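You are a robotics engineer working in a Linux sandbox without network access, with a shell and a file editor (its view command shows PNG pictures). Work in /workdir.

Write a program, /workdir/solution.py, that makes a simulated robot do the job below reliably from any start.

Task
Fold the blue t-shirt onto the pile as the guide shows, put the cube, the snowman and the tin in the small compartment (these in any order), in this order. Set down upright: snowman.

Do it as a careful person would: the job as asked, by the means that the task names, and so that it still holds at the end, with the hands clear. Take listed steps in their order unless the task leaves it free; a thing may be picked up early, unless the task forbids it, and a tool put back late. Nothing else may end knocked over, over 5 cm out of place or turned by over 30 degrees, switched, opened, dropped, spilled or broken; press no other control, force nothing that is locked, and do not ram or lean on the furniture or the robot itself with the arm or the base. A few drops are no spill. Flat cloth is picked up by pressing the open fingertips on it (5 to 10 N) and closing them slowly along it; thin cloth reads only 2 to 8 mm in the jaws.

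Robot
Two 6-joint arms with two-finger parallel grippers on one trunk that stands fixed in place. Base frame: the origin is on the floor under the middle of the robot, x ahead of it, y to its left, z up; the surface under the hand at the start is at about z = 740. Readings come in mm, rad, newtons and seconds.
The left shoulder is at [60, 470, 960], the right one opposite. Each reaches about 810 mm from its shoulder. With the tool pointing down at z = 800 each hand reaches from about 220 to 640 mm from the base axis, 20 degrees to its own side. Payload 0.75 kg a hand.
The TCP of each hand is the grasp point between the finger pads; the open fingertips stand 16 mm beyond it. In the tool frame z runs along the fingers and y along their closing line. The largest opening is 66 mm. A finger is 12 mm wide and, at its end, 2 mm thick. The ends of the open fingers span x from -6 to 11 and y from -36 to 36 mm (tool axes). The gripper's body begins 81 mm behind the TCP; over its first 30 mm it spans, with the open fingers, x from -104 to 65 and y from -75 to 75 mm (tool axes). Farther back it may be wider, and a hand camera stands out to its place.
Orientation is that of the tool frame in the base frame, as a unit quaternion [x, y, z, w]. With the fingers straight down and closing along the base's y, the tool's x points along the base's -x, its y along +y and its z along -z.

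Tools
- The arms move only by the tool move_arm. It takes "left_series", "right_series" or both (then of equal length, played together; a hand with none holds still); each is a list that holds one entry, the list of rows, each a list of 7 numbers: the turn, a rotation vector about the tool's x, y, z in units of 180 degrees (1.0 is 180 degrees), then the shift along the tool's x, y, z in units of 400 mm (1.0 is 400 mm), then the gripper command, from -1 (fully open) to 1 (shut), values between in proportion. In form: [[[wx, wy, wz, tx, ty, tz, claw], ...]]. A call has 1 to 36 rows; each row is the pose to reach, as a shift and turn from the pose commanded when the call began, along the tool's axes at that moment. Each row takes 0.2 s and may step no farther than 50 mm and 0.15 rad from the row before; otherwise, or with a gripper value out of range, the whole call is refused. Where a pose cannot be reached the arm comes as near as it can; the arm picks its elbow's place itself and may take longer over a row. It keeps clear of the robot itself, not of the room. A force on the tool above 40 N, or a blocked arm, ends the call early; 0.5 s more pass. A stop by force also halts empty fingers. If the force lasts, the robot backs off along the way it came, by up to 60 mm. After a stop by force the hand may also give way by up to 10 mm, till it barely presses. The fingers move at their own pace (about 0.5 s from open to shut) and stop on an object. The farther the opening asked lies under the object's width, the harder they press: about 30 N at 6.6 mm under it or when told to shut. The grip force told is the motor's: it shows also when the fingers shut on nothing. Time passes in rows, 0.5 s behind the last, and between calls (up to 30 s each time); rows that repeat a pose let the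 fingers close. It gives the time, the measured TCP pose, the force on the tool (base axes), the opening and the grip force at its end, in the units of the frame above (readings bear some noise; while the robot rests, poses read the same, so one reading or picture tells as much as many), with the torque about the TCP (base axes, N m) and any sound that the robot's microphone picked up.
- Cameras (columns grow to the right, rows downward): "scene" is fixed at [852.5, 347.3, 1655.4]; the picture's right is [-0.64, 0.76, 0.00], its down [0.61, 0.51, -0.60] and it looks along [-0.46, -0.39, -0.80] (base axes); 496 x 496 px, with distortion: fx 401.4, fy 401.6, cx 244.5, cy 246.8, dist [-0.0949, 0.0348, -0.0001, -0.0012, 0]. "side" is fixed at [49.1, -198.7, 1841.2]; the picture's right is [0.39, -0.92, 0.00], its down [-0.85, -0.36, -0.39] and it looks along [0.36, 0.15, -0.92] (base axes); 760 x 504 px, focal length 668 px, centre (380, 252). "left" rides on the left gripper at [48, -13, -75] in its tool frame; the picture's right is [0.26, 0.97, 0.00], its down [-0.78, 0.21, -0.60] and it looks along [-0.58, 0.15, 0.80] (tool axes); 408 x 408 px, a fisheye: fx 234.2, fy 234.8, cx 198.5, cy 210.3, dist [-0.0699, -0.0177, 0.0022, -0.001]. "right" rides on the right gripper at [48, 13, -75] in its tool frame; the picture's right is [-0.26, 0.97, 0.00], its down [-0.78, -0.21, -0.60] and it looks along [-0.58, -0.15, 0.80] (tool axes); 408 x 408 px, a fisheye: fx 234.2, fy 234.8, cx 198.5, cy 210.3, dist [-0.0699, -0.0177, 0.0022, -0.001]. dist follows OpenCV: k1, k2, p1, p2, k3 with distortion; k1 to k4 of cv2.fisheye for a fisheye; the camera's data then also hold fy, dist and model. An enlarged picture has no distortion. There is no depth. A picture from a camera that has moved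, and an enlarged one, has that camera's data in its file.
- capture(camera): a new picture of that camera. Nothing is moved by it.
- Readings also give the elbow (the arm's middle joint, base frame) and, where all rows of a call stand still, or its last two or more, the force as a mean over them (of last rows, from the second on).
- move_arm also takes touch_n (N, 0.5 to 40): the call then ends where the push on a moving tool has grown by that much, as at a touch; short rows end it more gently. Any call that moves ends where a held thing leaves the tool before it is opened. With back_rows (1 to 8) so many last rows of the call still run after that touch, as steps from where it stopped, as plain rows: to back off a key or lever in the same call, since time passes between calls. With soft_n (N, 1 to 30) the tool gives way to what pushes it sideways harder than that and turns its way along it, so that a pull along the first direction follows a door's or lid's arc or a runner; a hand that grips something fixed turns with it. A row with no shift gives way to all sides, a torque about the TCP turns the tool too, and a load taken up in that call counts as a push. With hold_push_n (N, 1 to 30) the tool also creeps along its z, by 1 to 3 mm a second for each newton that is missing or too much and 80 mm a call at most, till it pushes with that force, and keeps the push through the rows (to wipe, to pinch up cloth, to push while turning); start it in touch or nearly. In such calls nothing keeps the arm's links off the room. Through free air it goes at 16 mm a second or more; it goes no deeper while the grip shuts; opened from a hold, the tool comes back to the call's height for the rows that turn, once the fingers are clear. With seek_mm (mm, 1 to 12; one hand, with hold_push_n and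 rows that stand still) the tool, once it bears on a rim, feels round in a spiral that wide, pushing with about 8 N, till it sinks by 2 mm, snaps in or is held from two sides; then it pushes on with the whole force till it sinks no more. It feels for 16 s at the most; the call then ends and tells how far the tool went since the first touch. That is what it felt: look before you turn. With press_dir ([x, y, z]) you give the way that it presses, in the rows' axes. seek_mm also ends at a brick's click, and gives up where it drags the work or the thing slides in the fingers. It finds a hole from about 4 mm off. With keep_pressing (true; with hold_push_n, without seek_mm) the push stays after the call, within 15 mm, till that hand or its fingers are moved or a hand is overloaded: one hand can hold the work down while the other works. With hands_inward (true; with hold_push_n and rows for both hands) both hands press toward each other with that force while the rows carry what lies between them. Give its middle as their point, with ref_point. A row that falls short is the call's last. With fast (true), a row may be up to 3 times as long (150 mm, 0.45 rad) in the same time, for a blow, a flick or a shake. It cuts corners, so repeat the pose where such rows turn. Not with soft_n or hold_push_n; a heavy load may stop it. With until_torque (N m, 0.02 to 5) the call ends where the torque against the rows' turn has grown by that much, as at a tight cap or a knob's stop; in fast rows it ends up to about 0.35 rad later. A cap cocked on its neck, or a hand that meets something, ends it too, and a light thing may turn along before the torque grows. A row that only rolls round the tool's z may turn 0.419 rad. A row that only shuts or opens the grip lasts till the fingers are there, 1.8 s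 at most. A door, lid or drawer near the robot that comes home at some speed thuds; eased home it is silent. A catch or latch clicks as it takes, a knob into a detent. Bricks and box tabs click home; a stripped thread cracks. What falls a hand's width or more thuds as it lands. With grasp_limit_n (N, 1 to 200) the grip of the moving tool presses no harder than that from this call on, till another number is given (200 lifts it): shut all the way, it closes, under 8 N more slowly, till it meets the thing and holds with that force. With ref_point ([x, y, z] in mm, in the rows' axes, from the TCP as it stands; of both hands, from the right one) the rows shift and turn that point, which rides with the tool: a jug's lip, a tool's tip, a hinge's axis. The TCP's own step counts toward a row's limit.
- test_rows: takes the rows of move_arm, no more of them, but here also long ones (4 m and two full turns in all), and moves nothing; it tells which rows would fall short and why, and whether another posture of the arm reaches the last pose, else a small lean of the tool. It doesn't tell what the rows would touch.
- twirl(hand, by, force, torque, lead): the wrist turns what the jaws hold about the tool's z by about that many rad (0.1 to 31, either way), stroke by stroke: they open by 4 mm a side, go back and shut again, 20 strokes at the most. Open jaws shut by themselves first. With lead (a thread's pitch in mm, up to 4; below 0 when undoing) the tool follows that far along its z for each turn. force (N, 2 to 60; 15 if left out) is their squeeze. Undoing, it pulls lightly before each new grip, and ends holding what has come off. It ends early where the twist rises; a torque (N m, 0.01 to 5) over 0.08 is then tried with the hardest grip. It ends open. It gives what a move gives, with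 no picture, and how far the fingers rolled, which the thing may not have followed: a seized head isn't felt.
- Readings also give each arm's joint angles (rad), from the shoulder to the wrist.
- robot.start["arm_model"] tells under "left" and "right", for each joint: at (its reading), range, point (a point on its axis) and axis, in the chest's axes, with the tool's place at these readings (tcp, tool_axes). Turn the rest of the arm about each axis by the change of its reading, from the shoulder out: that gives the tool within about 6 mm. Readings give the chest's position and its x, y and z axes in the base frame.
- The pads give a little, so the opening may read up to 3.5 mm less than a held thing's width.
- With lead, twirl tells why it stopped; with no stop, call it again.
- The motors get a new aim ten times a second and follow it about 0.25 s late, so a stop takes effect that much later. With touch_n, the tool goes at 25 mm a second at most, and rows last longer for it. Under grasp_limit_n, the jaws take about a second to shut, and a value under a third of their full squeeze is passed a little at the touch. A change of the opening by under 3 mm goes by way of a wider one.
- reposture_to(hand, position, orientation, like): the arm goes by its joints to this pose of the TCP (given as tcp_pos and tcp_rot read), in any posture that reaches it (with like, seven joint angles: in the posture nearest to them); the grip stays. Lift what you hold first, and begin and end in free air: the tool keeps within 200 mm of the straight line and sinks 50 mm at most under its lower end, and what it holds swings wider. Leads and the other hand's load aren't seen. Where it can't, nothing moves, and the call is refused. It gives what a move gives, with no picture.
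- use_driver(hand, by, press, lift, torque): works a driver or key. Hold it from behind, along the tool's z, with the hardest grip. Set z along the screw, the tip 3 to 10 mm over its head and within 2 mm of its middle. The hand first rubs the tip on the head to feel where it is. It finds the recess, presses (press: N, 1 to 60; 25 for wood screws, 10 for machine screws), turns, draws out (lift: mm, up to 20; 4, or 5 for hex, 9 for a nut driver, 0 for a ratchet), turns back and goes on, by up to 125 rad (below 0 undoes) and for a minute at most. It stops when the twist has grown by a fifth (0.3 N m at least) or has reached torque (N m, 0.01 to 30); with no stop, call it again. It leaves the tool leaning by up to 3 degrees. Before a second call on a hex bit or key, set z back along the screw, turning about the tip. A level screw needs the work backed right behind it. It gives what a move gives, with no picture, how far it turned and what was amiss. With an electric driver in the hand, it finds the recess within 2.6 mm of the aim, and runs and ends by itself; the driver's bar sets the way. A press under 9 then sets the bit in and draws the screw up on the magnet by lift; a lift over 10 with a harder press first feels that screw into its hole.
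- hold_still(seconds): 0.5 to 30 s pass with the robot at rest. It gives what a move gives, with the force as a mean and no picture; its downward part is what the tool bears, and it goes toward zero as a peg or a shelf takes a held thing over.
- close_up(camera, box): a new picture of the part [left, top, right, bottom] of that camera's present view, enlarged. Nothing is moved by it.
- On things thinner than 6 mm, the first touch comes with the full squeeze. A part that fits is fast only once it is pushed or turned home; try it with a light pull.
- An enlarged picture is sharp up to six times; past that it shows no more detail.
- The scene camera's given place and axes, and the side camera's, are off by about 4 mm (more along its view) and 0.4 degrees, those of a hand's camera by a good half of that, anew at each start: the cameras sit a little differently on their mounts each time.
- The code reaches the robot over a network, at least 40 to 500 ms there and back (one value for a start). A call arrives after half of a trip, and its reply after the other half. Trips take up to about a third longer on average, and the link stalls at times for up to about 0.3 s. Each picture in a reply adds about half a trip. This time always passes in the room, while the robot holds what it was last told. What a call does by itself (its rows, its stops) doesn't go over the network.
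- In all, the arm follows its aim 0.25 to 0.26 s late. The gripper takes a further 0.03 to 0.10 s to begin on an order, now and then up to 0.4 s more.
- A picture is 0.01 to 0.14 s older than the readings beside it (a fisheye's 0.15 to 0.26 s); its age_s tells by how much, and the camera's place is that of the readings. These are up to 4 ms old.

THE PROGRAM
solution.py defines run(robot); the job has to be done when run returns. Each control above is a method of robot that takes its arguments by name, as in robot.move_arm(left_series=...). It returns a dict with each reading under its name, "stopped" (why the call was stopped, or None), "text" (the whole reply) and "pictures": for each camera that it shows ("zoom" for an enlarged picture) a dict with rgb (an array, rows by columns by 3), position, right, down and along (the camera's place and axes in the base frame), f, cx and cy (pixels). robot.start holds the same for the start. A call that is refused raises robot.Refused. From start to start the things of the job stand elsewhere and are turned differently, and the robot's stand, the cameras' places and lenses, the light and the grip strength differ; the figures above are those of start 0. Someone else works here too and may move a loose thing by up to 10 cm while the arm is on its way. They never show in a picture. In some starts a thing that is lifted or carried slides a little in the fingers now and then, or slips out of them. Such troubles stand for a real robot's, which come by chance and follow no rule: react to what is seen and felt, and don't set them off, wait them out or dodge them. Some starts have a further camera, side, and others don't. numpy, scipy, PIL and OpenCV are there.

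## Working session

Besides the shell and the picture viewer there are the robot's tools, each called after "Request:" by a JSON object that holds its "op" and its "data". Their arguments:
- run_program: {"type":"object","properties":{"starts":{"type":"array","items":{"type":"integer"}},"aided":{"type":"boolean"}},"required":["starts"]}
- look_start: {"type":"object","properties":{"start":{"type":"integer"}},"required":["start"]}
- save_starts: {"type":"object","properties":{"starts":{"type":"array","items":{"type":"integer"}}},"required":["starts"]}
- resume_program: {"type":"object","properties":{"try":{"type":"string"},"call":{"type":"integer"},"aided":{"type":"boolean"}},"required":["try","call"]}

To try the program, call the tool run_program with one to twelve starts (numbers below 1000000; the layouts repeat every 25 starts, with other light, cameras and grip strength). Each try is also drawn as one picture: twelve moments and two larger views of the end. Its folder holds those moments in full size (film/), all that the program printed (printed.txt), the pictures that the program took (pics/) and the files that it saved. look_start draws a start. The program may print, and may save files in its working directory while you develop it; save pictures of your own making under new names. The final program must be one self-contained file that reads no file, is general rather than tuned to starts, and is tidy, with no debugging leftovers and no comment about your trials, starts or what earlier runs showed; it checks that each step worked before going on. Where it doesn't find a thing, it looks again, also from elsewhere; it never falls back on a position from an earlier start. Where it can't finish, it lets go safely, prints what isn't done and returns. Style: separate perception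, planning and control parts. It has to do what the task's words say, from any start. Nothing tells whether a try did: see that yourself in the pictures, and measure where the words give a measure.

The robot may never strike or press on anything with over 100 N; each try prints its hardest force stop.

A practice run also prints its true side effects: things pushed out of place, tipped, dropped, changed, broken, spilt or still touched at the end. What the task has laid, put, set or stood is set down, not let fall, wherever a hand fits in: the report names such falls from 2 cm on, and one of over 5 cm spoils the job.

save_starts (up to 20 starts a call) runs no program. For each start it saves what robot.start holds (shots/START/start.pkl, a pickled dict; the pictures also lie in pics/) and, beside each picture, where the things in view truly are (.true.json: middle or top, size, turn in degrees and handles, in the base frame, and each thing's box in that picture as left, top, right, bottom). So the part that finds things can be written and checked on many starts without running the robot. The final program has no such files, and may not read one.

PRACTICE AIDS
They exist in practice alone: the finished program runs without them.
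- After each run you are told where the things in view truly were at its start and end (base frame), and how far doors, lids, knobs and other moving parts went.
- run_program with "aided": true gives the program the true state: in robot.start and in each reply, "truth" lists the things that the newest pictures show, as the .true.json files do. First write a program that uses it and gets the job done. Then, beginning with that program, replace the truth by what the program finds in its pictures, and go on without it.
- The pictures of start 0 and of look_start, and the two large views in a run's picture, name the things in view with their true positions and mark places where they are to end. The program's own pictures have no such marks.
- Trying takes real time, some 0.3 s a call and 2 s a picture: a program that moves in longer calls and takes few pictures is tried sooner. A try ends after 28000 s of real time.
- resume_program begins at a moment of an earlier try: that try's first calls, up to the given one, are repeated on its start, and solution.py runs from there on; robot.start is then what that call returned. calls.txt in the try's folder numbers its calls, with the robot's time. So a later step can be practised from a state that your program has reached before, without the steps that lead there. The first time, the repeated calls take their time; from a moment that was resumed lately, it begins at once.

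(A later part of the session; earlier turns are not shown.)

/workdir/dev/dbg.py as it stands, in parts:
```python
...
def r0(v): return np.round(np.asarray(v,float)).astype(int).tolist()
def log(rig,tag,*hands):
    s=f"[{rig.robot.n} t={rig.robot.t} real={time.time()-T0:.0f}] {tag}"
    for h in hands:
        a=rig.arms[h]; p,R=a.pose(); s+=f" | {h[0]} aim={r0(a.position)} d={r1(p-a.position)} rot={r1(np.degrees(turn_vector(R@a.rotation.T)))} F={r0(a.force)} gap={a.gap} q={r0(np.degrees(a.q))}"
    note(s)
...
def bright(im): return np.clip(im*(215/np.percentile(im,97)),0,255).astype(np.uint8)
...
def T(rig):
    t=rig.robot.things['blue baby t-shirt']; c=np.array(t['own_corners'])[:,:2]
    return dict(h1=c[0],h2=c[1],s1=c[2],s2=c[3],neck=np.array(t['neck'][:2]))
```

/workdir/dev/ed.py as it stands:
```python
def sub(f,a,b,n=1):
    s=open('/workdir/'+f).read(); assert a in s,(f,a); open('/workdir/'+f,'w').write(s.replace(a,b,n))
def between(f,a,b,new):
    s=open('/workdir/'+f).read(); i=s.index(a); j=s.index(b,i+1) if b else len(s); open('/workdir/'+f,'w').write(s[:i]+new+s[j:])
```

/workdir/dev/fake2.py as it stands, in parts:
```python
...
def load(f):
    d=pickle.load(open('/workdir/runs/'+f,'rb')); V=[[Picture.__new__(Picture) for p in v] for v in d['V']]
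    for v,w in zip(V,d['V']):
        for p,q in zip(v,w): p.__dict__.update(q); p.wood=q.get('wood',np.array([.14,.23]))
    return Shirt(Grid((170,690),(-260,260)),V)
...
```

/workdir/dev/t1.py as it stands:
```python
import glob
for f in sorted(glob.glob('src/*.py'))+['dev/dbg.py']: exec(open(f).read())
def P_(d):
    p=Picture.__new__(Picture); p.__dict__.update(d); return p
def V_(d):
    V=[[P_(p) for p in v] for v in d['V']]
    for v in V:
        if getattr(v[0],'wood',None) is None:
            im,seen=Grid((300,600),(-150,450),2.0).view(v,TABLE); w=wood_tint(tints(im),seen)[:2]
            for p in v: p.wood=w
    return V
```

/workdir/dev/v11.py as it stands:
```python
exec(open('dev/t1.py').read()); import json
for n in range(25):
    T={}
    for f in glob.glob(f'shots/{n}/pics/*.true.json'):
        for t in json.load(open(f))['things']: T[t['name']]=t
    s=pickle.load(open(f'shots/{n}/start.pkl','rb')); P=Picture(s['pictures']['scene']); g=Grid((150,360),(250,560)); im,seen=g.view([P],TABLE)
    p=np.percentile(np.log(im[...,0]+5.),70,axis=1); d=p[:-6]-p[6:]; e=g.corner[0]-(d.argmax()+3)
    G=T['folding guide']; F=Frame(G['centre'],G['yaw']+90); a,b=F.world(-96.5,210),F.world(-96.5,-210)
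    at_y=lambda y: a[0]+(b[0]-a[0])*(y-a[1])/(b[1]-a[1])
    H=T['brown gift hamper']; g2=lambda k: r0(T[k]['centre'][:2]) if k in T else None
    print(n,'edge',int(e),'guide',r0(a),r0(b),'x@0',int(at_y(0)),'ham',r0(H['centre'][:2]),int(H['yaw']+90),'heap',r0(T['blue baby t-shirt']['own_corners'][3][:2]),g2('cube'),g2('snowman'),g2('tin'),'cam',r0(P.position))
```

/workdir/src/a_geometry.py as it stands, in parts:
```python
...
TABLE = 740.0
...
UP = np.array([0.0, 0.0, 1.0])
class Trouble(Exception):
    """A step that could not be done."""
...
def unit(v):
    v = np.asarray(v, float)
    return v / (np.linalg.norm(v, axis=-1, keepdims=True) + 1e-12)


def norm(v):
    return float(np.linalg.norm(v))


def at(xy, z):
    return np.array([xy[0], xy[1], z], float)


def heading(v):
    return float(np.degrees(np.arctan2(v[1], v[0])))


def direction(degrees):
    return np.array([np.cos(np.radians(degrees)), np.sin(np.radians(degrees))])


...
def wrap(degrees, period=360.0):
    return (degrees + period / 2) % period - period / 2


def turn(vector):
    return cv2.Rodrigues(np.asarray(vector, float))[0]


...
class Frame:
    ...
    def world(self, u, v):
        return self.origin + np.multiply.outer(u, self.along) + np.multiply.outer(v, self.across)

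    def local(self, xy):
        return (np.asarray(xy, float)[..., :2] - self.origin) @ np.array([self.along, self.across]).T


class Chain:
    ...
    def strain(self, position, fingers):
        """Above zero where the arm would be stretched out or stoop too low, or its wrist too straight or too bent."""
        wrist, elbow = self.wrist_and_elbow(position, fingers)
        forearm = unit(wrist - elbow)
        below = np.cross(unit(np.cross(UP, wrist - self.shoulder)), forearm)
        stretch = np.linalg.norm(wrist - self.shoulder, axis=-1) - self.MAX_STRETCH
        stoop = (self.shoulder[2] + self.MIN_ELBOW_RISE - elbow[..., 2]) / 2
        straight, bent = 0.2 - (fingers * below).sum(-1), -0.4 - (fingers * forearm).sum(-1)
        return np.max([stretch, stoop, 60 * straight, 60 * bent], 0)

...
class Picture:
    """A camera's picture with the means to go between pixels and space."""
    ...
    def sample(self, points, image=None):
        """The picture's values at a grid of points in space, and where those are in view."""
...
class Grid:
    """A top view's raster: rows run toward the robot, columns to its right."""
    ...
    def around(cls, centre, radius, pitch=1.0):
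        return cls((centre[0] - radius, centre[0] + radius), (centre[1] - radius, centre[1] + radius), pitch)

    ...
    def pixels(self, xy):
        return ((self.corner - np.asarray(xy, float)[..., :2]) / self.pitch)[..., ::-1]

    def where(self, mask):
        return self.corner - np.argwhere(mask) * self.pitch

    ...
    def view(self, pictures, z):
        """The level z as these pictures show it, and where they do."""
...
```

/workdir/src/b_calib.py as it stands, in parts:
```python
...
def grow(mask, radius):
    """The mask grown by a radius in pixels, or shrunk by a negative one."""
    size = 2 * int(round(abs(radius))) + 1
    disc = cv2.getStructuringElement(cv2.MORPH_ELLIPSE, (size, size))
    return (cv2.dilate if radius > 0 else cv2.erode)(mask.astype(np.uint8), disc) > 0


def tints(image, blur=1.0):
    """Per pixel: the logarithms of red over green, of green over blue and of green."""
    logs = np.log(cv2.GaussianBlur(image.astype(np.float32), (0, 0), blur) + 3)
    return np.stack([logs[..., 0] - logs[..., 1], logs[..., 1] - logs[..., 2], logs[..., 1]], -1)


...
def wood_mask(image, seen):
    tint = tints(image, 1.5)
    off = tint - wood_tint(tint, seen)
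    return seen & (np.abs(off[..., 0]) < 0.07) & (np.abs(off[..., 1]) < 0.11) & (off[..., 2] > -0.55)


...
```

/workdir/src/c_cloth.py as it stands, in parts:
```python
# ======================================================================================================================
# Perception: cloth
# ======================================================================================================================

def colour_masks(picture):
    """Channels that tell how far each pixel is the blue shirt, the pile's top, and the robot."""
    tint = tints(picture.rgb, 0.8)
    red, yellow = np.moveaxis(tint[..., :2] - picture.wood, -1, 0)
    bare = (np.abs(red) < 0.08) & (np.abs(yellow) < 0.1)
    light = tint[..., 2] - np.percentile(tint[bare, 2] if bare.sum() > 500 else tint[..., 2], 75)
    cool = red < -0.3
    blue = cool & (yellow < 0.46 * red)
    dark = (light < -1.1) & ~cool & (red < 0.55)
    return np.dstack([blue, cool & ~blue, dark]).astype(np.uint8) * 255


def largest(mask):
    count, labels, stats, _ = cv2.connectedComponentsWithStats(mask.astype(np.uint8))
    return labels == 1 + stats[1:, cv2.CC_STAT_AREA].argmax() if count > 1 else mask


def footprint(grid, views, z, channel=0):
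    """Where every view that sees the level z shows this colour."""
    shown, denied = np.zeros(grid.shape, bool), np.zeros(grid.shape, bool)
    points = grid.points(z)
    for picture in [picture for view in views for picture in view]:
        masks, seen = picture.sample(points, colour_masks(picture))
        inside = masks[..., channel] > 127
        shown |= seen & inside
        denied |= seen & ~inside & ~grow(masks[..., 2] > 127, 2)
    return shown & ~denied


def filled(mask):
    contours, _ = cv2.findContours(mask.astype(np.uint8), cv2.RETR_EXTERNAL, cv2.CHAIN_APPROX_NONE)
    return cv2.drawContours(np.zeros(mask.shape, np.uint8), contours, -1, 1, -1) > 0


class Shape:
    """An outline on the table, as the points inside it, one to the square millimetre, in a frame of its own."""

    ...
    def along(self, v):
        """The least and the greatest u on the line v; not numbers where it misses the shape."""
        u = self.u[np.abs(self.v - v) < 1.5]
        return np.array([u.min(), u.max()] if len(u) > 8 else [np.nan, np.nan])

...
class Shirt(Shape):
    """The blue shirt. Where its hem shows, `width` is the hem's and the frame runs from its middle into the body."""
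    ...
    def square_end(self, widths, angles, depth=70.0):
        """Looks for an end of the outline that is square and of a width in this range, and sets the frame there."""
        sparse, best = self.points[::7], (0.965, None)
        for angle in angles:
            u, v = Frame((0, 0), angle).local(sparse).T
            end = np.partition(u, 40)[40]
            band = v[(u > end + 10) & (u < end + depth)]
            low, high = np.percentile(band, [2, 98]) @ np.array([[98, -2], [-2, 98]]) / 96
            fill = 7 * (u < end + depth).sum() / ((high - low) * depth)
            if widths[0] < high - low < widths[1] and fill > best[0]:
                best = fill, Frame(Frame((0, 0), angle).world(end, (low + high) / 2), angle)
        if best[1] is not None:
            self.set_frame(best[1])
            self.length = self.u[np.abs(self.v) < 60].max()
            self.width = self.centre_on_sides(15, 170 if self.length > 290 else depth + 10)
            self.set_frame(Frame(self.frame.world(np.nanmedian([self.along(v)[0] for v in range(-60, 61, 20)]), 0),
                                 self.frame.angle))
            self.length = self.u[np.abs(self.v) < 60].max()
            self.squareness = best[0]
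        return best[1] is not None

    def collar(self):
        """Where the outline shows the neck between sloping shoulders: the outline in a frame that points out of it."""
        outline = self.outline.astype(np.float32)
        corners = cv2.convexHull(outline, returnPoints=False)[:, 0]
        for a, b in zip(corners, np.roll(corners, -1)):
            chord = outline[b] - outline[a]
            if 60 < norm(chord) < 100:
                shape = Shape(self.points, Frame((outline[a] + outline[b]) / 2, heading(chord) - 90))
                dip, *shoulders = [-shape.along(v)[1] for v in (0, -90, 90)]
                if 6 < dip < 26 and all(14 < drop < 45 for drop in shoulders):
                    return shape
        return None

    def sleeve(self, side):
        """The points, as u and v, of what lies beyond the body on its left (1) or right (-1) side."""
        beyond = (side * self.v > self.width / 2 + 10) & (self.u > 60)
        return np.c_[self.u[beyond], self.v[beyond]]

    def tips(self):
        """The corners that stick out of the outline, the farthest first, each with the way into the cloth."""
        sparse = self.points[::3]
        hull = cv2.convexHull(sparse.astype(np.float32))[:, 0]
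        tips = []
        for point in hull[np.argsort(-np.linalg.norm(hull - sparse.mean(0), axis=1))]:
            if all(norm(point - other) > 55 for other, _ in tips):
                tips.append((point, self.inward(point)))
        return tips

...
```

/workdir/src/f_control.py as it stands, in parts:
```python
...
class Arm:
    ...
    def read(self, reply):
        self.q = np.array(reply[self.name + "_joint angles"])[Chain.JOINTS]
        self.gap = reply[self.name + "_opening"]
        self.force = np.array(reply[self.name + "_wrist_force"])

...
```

```bash
cd /workdir; python3 - <<'E'
import sys; sys.path.insert(0,'dev')
from ed import *
sub('dev/v11.py',"G=T['folding guide'];","G=T.get('folding guide',dict(centre=[0,0],yaw=-90));")
sub('dev/v11.py',"H=T['brown gift hamper'];","H=T.get('brown gift hamper',dict(centre=[0,0],yaw=-90));")
sub('dev/v11.py',"Grid((150,360),(250,560))","Grid((175,360),(250,560))")
E
python3 dev/v11.py; grep -H "^edge" runs/01[45]*/log.txt | sed 's/runs.//; s/.log.txt:edge//' | tr '\n' ';'
```

```text
0 edge 186 guide [574, 199] [675, -208] x@0 623 ham [456, -377] -18 heap [488, 3] [342, 300] [516, 293] [523, 126] cam [852, 347, 1655]
1 edge 228 guide [-96, 210] [-97, -210] x@0 -96 ham [499, -397] -26 heap [447, -166] [404, 295] [294, 238] [444, 97] cam [407, 723, 1474]
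2 edge 282 guide [-96, 210] [-97, -210] x@0 -96 ham [0, 0] 0 heap [554, -160] [433, 159] [462, 319] [561, 71] cam [729, 1013, 1507]
3 edge 249 guide [692, 115] [633, -301] x@0 675 ham [441, -369] 5 heap [432, -88] [403, 265] [402, 355] [314, 231] cam [11, 1052, 1547]
4 edge 288 guide [-96, 210] [-97, -210] x@0 -96 ham [483, -377] 8 heap [545, -129] [463, 177] [352, 106] [580, 320] cam [-212, 324, 1377]
5 edge 186 guide [-96, 210] [-97, -210] x@0 -96 ham [468, -399] 10 heap [516, -105] [298, 136] [566, 354] [531, 209] cam [98, 463, 1744]
6 edge 237 guide [-96, 210] [-97, -210] x@0 -96 ham [466, -473] 4 heap [560, -81] [564, 110] [416, 139] [500, 186] cam [874, -572, 1646]
7 edge 289 guide [-96, 210] [-97, -210] x@0 -96 ham [0, 0] 0 heap [594, -155] [657, 213] [512, 175] [431, 135] cam [598, 548, 1526]
8 edge 352 guide [-96, 210] [-97, -210] x@0 -96 ham [543, -472] 4 heap [669, -195] [547, 265] [501, 137] [619, 44] cam [-177, 931, 1890]
9 edge 231 guide [-96, 210] [-97, -210] x@0 -96 ham [432, -458] 2 heap [536, -163] [445, 156] [395, 307] [602, 177] cam [240, 982, 1596]
10 edge 236 guide [-96, 210] [-97, -210] x@0 -96 ham [459, -381] -4 heap [450, -182] [530, 238] [594, 25] [321, 318] cam [-286, 606, 1650]
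11 edge 180 guide [-96, 210] [-97, -210] x@0 -96 ham [510, -289] 4 heap [441, -90] [342, 267] [344, 181] [524, 141] cam [210, 637, 1527]
12 edge 337 guide [-96, 210] [-97, -210] x@0 -96 ham [0, 0] 0 heap [595, -103] [621, 335] [479, 160] [457, 302] cam [467, 774, 1405]
13 edge 238 guide [-96, 210] [-97, -210] x@0 -96 ham [459, -405] 13 heap [425, -129] [518, 152] [620, 350] [419, 248] cam [115, 941, 1617]
14 edge 237 guide [-96, 210] [-97, -210] x@0 -96 ham [0, 0] 0 heap [464, -156] [354, 255] [292, 80] [566, 189] cam [631, 585, 1575]
15 edge 234 guide [-96, 210] [-97, -210] x@0 -96 ham [468, -379] -8 heap [511, -116] [486, 120] [576, 121] [356, 293] cam [823, 1000, 1481]
16 edge 235 guide [-96, 210] [-97, -210] x@0 -96 ham [471, -377] 10 heap [527, -152] [282, 168] [314, 95] [318, -21] cam [844, 405, 1488]
17 edge 179 guide [-96, 210] [-97, -210] x@0 -96 ham [456, -397] 8 heap [483, -178] [345, 152] [279, 281] [460, 188] cam [874, 314, 1631]
18 edge 187 guide [721, 102] [655, -313] x@0 704 ham [447, -459] -22 heap [450, -173] [301, -15] [425, 164] [493, 85] cam [-47, -595, 1688]
19 edge 196 guide [615, 107] [637, -313] x@0 620 ham [428, -338] -7 heap [366, -50] [404, 313] [572, 273] [317, 142] cam [437, 889, 1770]
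20 edge 232 guide [665, 230] [643, -190] x@0 652 ham [533, -410] -4 heap [428, -127] [380, 339] [547, 331] [518, 245] cam [538, 735, 1502]
21 edge 228 guide [-96, 210] [-97, -210] x@0 -96 ham [514, -328] 21 heap [437, -82] [561, 304] [325, 228] [344, 148] cam [750, 580, 1543]
22 edge 190 guide [-96, 210] [-97, -210] x@0 -96 ham [0, 0] 0 heap [393, -69] [456, 418] [324, 251] [450, 270] cam [806, 752, 1939]
23 edge 299 guide [-96, 210] [-97, -210] x@0 -96 ham [505, -383] 3 heap [505, -137] [621, 65] [470, 228] [542, 105] cam [799, 523, 1476]
24 edge 222 guide [-96, 210] [-97, -210] x@0 -96 ham [450, -310] -19 heap [530, -65] [408, 302] [467, 260] [465, 392] cam [667, 792, 1402]
014_start20 234.0;014_start22 191.0;014_start28 236.0;014_start3 252.0;014_start45 239.0;014_start47 190.0;014_start53 230.0;014_start70 232.0;014_start72 189.0;014_start78 239.0;014_start95 233.0;014_start97 183.0;015_start20 234.0;015_start22 192.0;015_start28 235.0;015_start3 251.0;015_start45 238.0;015_start47 190.0;015_start53 230.0;015_start70 231.0;015_start72 190.0;015_start78 240.0;015_start95 232.0;015_start97 184.0;
```

```bash
cd /workdir; python3 - <<'E'
import sys; sys.path.insert(0,'dev')
from ed import *
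sub('src/a_geometry.py','''        below = np.cross(unit(np.cross(UP, wrist - self.shoulder)), forearm)
''','''        aside = unit(np.cross(UP, wrist - self.shoulder))
        down, sideways = (fingers * np.cross(aside, forearm)).sum(-1), np.abs((fingers * aside).sum(-1))
''')
sub('src/a_geometry.py',"straight, bent = 0.2 - (fingers * below).sum(-1), -0.4","straight, bent = 0.2 - down - 0.7 * np.maximum(sideways - 0.15, 0), -0.4")
between('src/c_cloth.py','    def collar(self):','    def sleeve(self','''    def cuffs(self):
        """The sleeves' ends that lie flat in the outline, each as its corner at the underarm and its other corner."""
        line = sum(np.roll(self.outline, shift, 0) for shift in range(-2, 3)) / 5
        run = np.r_[0, np.cumsum(np.linalg.norm(np.diff(line, axis=0), axis=1))]
        line = np.array([np.interp(np.arange(0, run[-1]), run, column) for column in line.T]).T
        chords = np.roll(line, -13, 0) - line
        headings = np.degrees(np.arctan2(chords[:, 1], chords[:, 0]))
        bends = wrap(headings - np.roll(headings, 13))
        bends *= np.sign(bends.sum())
        peaks = np.max([np.roll(bends, shift) for shift in range(-14, 15)], 0)
        corners, cuffs = np.flatnonzero((bends > 44) & (bends >= peaks)), []
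        for a, b in zip(corners, np.roll(corners, -1)):
            chord = line[b] - line[a]
            if 46 < norm(chord) < 82 and (b - a) % len(line) < 1.1 * norm(chord):
                flares = np.array([line[a] - line[a - 60], line[(b + 60) % len(line)] - line[b]]) @ unit(chord)
                if flares.min() < 22 and np.ptp(flares) > 8:
                    cuffs.append((line[a], line[b]) if flares[0] > flares[1] else (line[b], line[a]))
        return cuffs

''')
sub('src/c_cloth.py',"            self.squareness = best[0]\n","")
sub('src/c_cloth.py','''    def tips(self):''','''    def sleeve_is_rolled(self, side):
        """With the shoulders folded down over the body: whether a sleeve's underside sticks out past its top edge."""
        edges = np.array([self.along(side * (self.width / 2 + out)) for out in np.arange(7, 62, 2.0)])
        tops = edges[~np.isnan(edges[:, 0]), 0]
        if len(tops) < 15 or np.ptp(edges[4]) < 42:
            return True
        rise = np.maximum.accumulate(tops) - tops
        return rise.max() > 2.5 and tops[:rise.argmax() + 1].argmax() < 7

    def tips(self):''')
s=open('src/d_things.py').read().rstrip('\n')+'''


# ======================================================================================================================
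# Perception: the table's edge, the guide and the small things
# ======================================================================================================================

def table_edge(pictures):
    """The x of the table's near edge."""
    grid = Grid((165, 380), (-200, 200))
    image, seen = grid.view(pictures, TABLE)
    shares = cv2.blur(wood_mask(image, seen).astype(np.float32), (1, 3)).sum(1) / np.maximum(seen.sum(1), 1)
    light = np.percentile(np.log(image[..., 0] + 5.0), 80, axis=1)
    drops = np.where((light[4:] > 2) & (shares[:-4] > 0.15), light[:-4] - light[4:], 0)
    return grid.corner[0] - drops.argmax() - 2


def paint_marks(picture):
    """Channels that tell how blue each pixel is, and how much paler than wood."""
    tint = tints(picture.rgb, 0.7)
    red, yellow = np.moveaxis(tint[..., :2] - picture.wood, -1, 0)
    light = tint[..., 2] - np.percentile(tint[..., 2], 70)
    blue = np.clip((0.55 * yellow - red - 0.04) / 0.4, 0, 1) * (light > -2.2)
    pale = np.clip((-yellow - 0.04) / 0.14, 0, 1) * np.clip(3 * (light + 1.0), 0, 1) * (1 - blue)
    return np.dstack([blue, pale]).astype(np.float32)


class Guide(Frame):
    """The folding guide, a board that leans back. Its frame runs from the middle of its foot to the back."""

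    WIDTH, HEIGHT, SLOPE = 420.0, 265.0, 0.5

    def __init__(self, pictures):
        grid = Grid((480, 900), (-450, 420), 2.0)
        white = np.zeros(grid.shape, bool)
        for picture in pictures:
            marks, seen = picture.sample(grid.points(TABLE + 2), paint_marks(picture))
            white |= seen & (marks[..., 1] > 0.6)
        white = largest(grow(white, -2))
        if white.sum() < 1500:
            raise Trouble("the folding guide is not in sight")
        hull = cv2.convexHull(grid.where(grow(white, 2)).astype(np.float32))[:, 0]
        sides = [(a, b) for a, b in zip(hull, np.roll(hull, -1, 0)) if abs(wrap(heading(b - a) + 90)) < 35]
        a, b = max(sides, key=lambda side: norm(side[1] - side[0]))
        super().__init__(a, heading(b - a) + 90)
        u, v = self.local(hull).T
        self.origin = self.world(0, v[u < 10].max() - self.WIDTH / 2)

    def room(self, centres, radii):
        """How far these balls stay off the board."""
        u, v = np.moveaxis(self.local(centres), -1, 0)
        height = centres[..., 2] - TABLE
        before = (self.SLOPE * height - u) / np.hypot(1, self.SLOPE)
        return (np.max([before, np.abs(v) - self.WIDTH / 2, height - self.HEIGHT], 0) - radii).min(-1)


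def rings(centre, radii, weights, axes=np.eye(3)[:2], count=12):
    """Sample points on circles, as rows of: the point, the way its face looks, and weights for blue and for pale."""
    angles = np.radians(np.arange(count * len(radii)) * 360 * (1 + 0.382 / count) / count)
    points = np.repeat(radii, count)[:, None] * np.c_[np.cos(angles), np.sin(angles)] @ axes + centre
    return np.c_[points, np.tile([*np.cross(*axes), *np.divide(weights, len(points))], (len(points), 1))]


def cube_face(normal, along):
    axes = np.array([along, np.cross(normal, along)], float)
    centre = 18 * (UP + normal)
    margin = rings(centre, [17.0], (-2.5, 0), axes, 24)
    offsets = (margin[:, :3] - centre) @ axes.T
    margin[:, :3] = centre + 17 * offsets / np.abs(offsets).max(1, keepdims=True) @ axes
    return np.r_[rings(centre, [2.0, 6.0, 9.5, 12.0], (2.5, 0), axes), margin]


def snowman_pattern(hat):
    return np.r_[rings(hat, [3.0, 7.0, 10.5], (0.8, 0)), rings(hat, [16.0, 21.0], (-1.2, 0)),
                 rings(19 * UP, [12.0, 17.0], (0.4, 0.4)), rings(19 * UP, [25.0], (0, -0.3))]


class Kind:
    """A small thing: its width, its height, the height to hold it at, and the pattern that it shows from above."""

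    def __init__(self, name, width, height, waist, least, pattern, square=False):
        self.name, self.width, self.height, self.waist = name, width, height, waist
        self.least, self.pattern, self.square = least, pattern, square


SNOWMAN = Kind("snowman", 40.0, 62.0, 19.0, 0.6, snowman_pattern(54 * UP))
TIN = Kind("tin", 50.0, 24.0, 20.0, 0.5, np.r_[rings(24 * UP, [6.0, 13.0, 17.0, 20.0], (-1.0, 1.0)),
                                               rings(24 * UP, [26.0, 31.0], (-1.5, -1.0), count=16)])
CUBE = Kind("cube", 36.0, 36.0, 22.0, 0.3, np.vstack(
    [cube_face(UP, (1, 0, 0)), rings(36 * UP, [8.0, 20.0], (0, -0.8)), rings(10 * UP, [42.0], (-2.0, 0))]
    + [cube_face(at(direction(angle), 0), UP) for angle in range(0, 360, 90)]), square=True)
KINDS = (SNOWMAN, TIN, CUBE)


class Thing:
    """A small thing where a picture shows it best within `radius` of `centre`, standing on the level `floor`."""

    def __init__(self, kind, picture, centre, radius, floor=TABLE, taken=()):
        self.kind, self.floor, self.picture, self.marks = kind, floor, picture, paint_marks(picture)
        places = Grid.around(centre, radius, 4.0).points(0)[..., :2].reshape(-1, 2)
        for other in taken:
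            places = places[np.linalg.norm(places - other.xy, axis=1) > 34]
        upper = kind.pattern[kind.pattern[:, 5] > 0.5]
        self.xy, self.angle, self.score = self.best_fit(upper, places, [0.0])
        for pitch, turns in ((1.5, np.arange(0, 90, 7.5)), (0.5, np.arange(-6, 7, 2.0))):
            places = self.xy + pitch * (np.array(list(np.ndindex(9, 9))) - 4)
            self.xy, self.angle, self.score = self.best_fit(kind.pattern, places,
                                                            self.angle + turns if kind.square else [0.0])
        self.found = self.score > kind.least

    def best_fit(self, pattern, places, angles):
        fits = []
        for angle in angles:
            spin = turn(np.radians(angle) * UP).T
            bases = np.c_[places, np.full(len(places), self.floor)]
            marks, seen = self.picture.sample(bases[:, None] + pattern[:, :3] @ spin, self.marks)
            facing = np.clip(unit(self.picture.position - bases) @ (pattern[:, 3:6] @ spin).T, 0, 1)
            facing[:, pattern[:, 5] > 0.5] = 1
            scores = ((marks * pattern[:, 6:]).sum(-1) * facing).sum(1) - 2 * (~seen).mean(1)
            fits.append((places[scores.argmax()], angle, scores.max()))
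        return max(fits, key=lambda fit: fit[2])

    @property
    def waist(self):
        return at(self.xy, self.floor + self.kind.waist)
'''
open('src/d_things.py','w').write(s+'\n')
E
cat > dev/v12.py <<'E'
exec(open('dev/t1.py').read()); import json
rows=[]
def draw(g,im,s):
    for lo,hi in s.cuffs(): cv2.line(im,tuple(r0(g.pixels(lo))),tuple(r0(g.pixels(hi))),(255,255,0),2); cv2.circle(im,tuple(r0(g.pixels(lo))),5,(255,0,0),-1)
    return cv2.resize(im,(260,260),interpolation=cv2.INTER_AREA)
for s in (20,70,78,3,22,28,45,47,53,72,95,97):
    d=f'runs/015_start{s}/'; f=sorted(glob.glob(d+'pics/0[23]*_zoom.png'))[0]
    j=json.load(open(f[:-3]+'json')); j['rgb']=cv2.imread(f)[...,::-1]; V=V_(pickle.load(open(d+'top0.pkl','rb'))); P=Picture(j,V[0][0].wood)
    g=Grid.around((410,-20),150); rows.append(draw(g,bright(g.view([P],745)[0]),Shirt(g,[[P]])))
for s,n in ((3,0),(20,0),(22,0),(3,1),(20,1),(53,1),(20,3),(20,4),(70,3),(70,4),(70,5),(3,2)):
    D=pickle.load(open(f'runs/015_start{s}/top{n}.pkl','rb')); V=V_(D); g=Grid.around((430,0),260); S=Shirt(g,V); rows.append(draw(g,bright(g.view(V[1],745)[0]),S))
    out=[]
    if S.square_end((222,278),range(0,360,2)): out=[bool(S.sleeve_is_rolled(i)) for i in (1,-1)]
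    t0=time.time(); G=None
    try: G=Guide(V[0]+V[1])
    except Trouble: pass
    print(s,n,out,'edge',table_edge(V[0]),G and r0([*G.origin,G.angle]),end=' ')
    for k in KINDS:
        T=max([Thing(k,p,(450,230),230) for p in V[0]+V[1]],key=lambda t:t.score); t=D['things'][k.name]
        print(k.name,f'{T.score:.2f}',r0(T.xy-t['centre'][:2]),int(wrap(T.angle-t['yaw'],90)) if k.square else '',end=' ')
    print(f'{time.time()-t0:.1f}s')
cv2.imwrite('tmp/m.png',np.vstack([np.hstack(rows[i:i+6]) for i in range(0,24,6)])[...,::-1])
E
python3 dev/v12.py
```

```text
3 0 [] edge 252.0 [684, -93, -8] snowman 0.50 [32, -292]  tin 0.78 [16, 0]  cube 1.19 [23, 98] 4 2.1s
20 0 [True, True] edge 233.0 [656, 21, -3] snowman 0.94 [-2, 1]  tin 0.91 [-3, 0]  cube 2.04 [175, 2] 39 1.9s
22 0 [True, True] edge 192.0 [717, -185, 9] snowman 0.48 [4, 6]  tin 0.96 [4, 4]  cube 0.77 [-126, -145] -44 1.9s
3 1 [False, False] edge 250.0 [684, -91, -8] snowman 0.70 [-82, -178]  tin 0.78 [17, -1]  cube 1.29 [-80, -113] -10 1.8s
20 1 [False, True] edge 235.0 [658, 21, -3] snowman 0.94 [0, 2]  tin 0.91 [-2, 0]  cube 2.02 [176, 2] 39 1.9s
53 1 [False, False] edge 230.0 [664, -81, -7] snowman 0.70 [-78, -188]  tin 0.86 [-8, 2]  cube 1.26 [-82, -94] -25 1.9s
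20 3 [False, True] edge 234.0 [655, 25, -3] snowman 0.94 [-2, 2]  tin 0.92 [-3, 0]  cube 2.03 [175, 3] 41 1.8s
20 4 [False, True] edge 234.0 [656, 23, -3] snowman 0.94 [-2, 2]  tin 0.80 [-3, 2]  cube 2.02 [175, 4] -15 1.9s
70 3 [False, False] edge 232.0 [652, 29, -3] snowman 0.99 [-4, 8]  tin 0.96 [-4, 8]  cube 2.21 [172, 10] -24 1.8s
70 4 [True, True] edge 232.0 [654, 28, -3] snowman 0.99 [-4, 9]  tin 0.97 [-4, 8]  cube 2.21 [172, 11] 37 1.9s
70 5 [False, False] edge 232.0 [654, 35, -3] snowman 0.99 [-5, 8]  tin 0.97 [-4, 8]  cube 2.22 [172, 10] 43 1.9s
3 2 [True, True] edge 251.0 [683, -91, -8] snowman 0.61 [-108, -263]  tin 0.78 [17, 0]  cube 1.29 [20, 100] 2 1.9s
```

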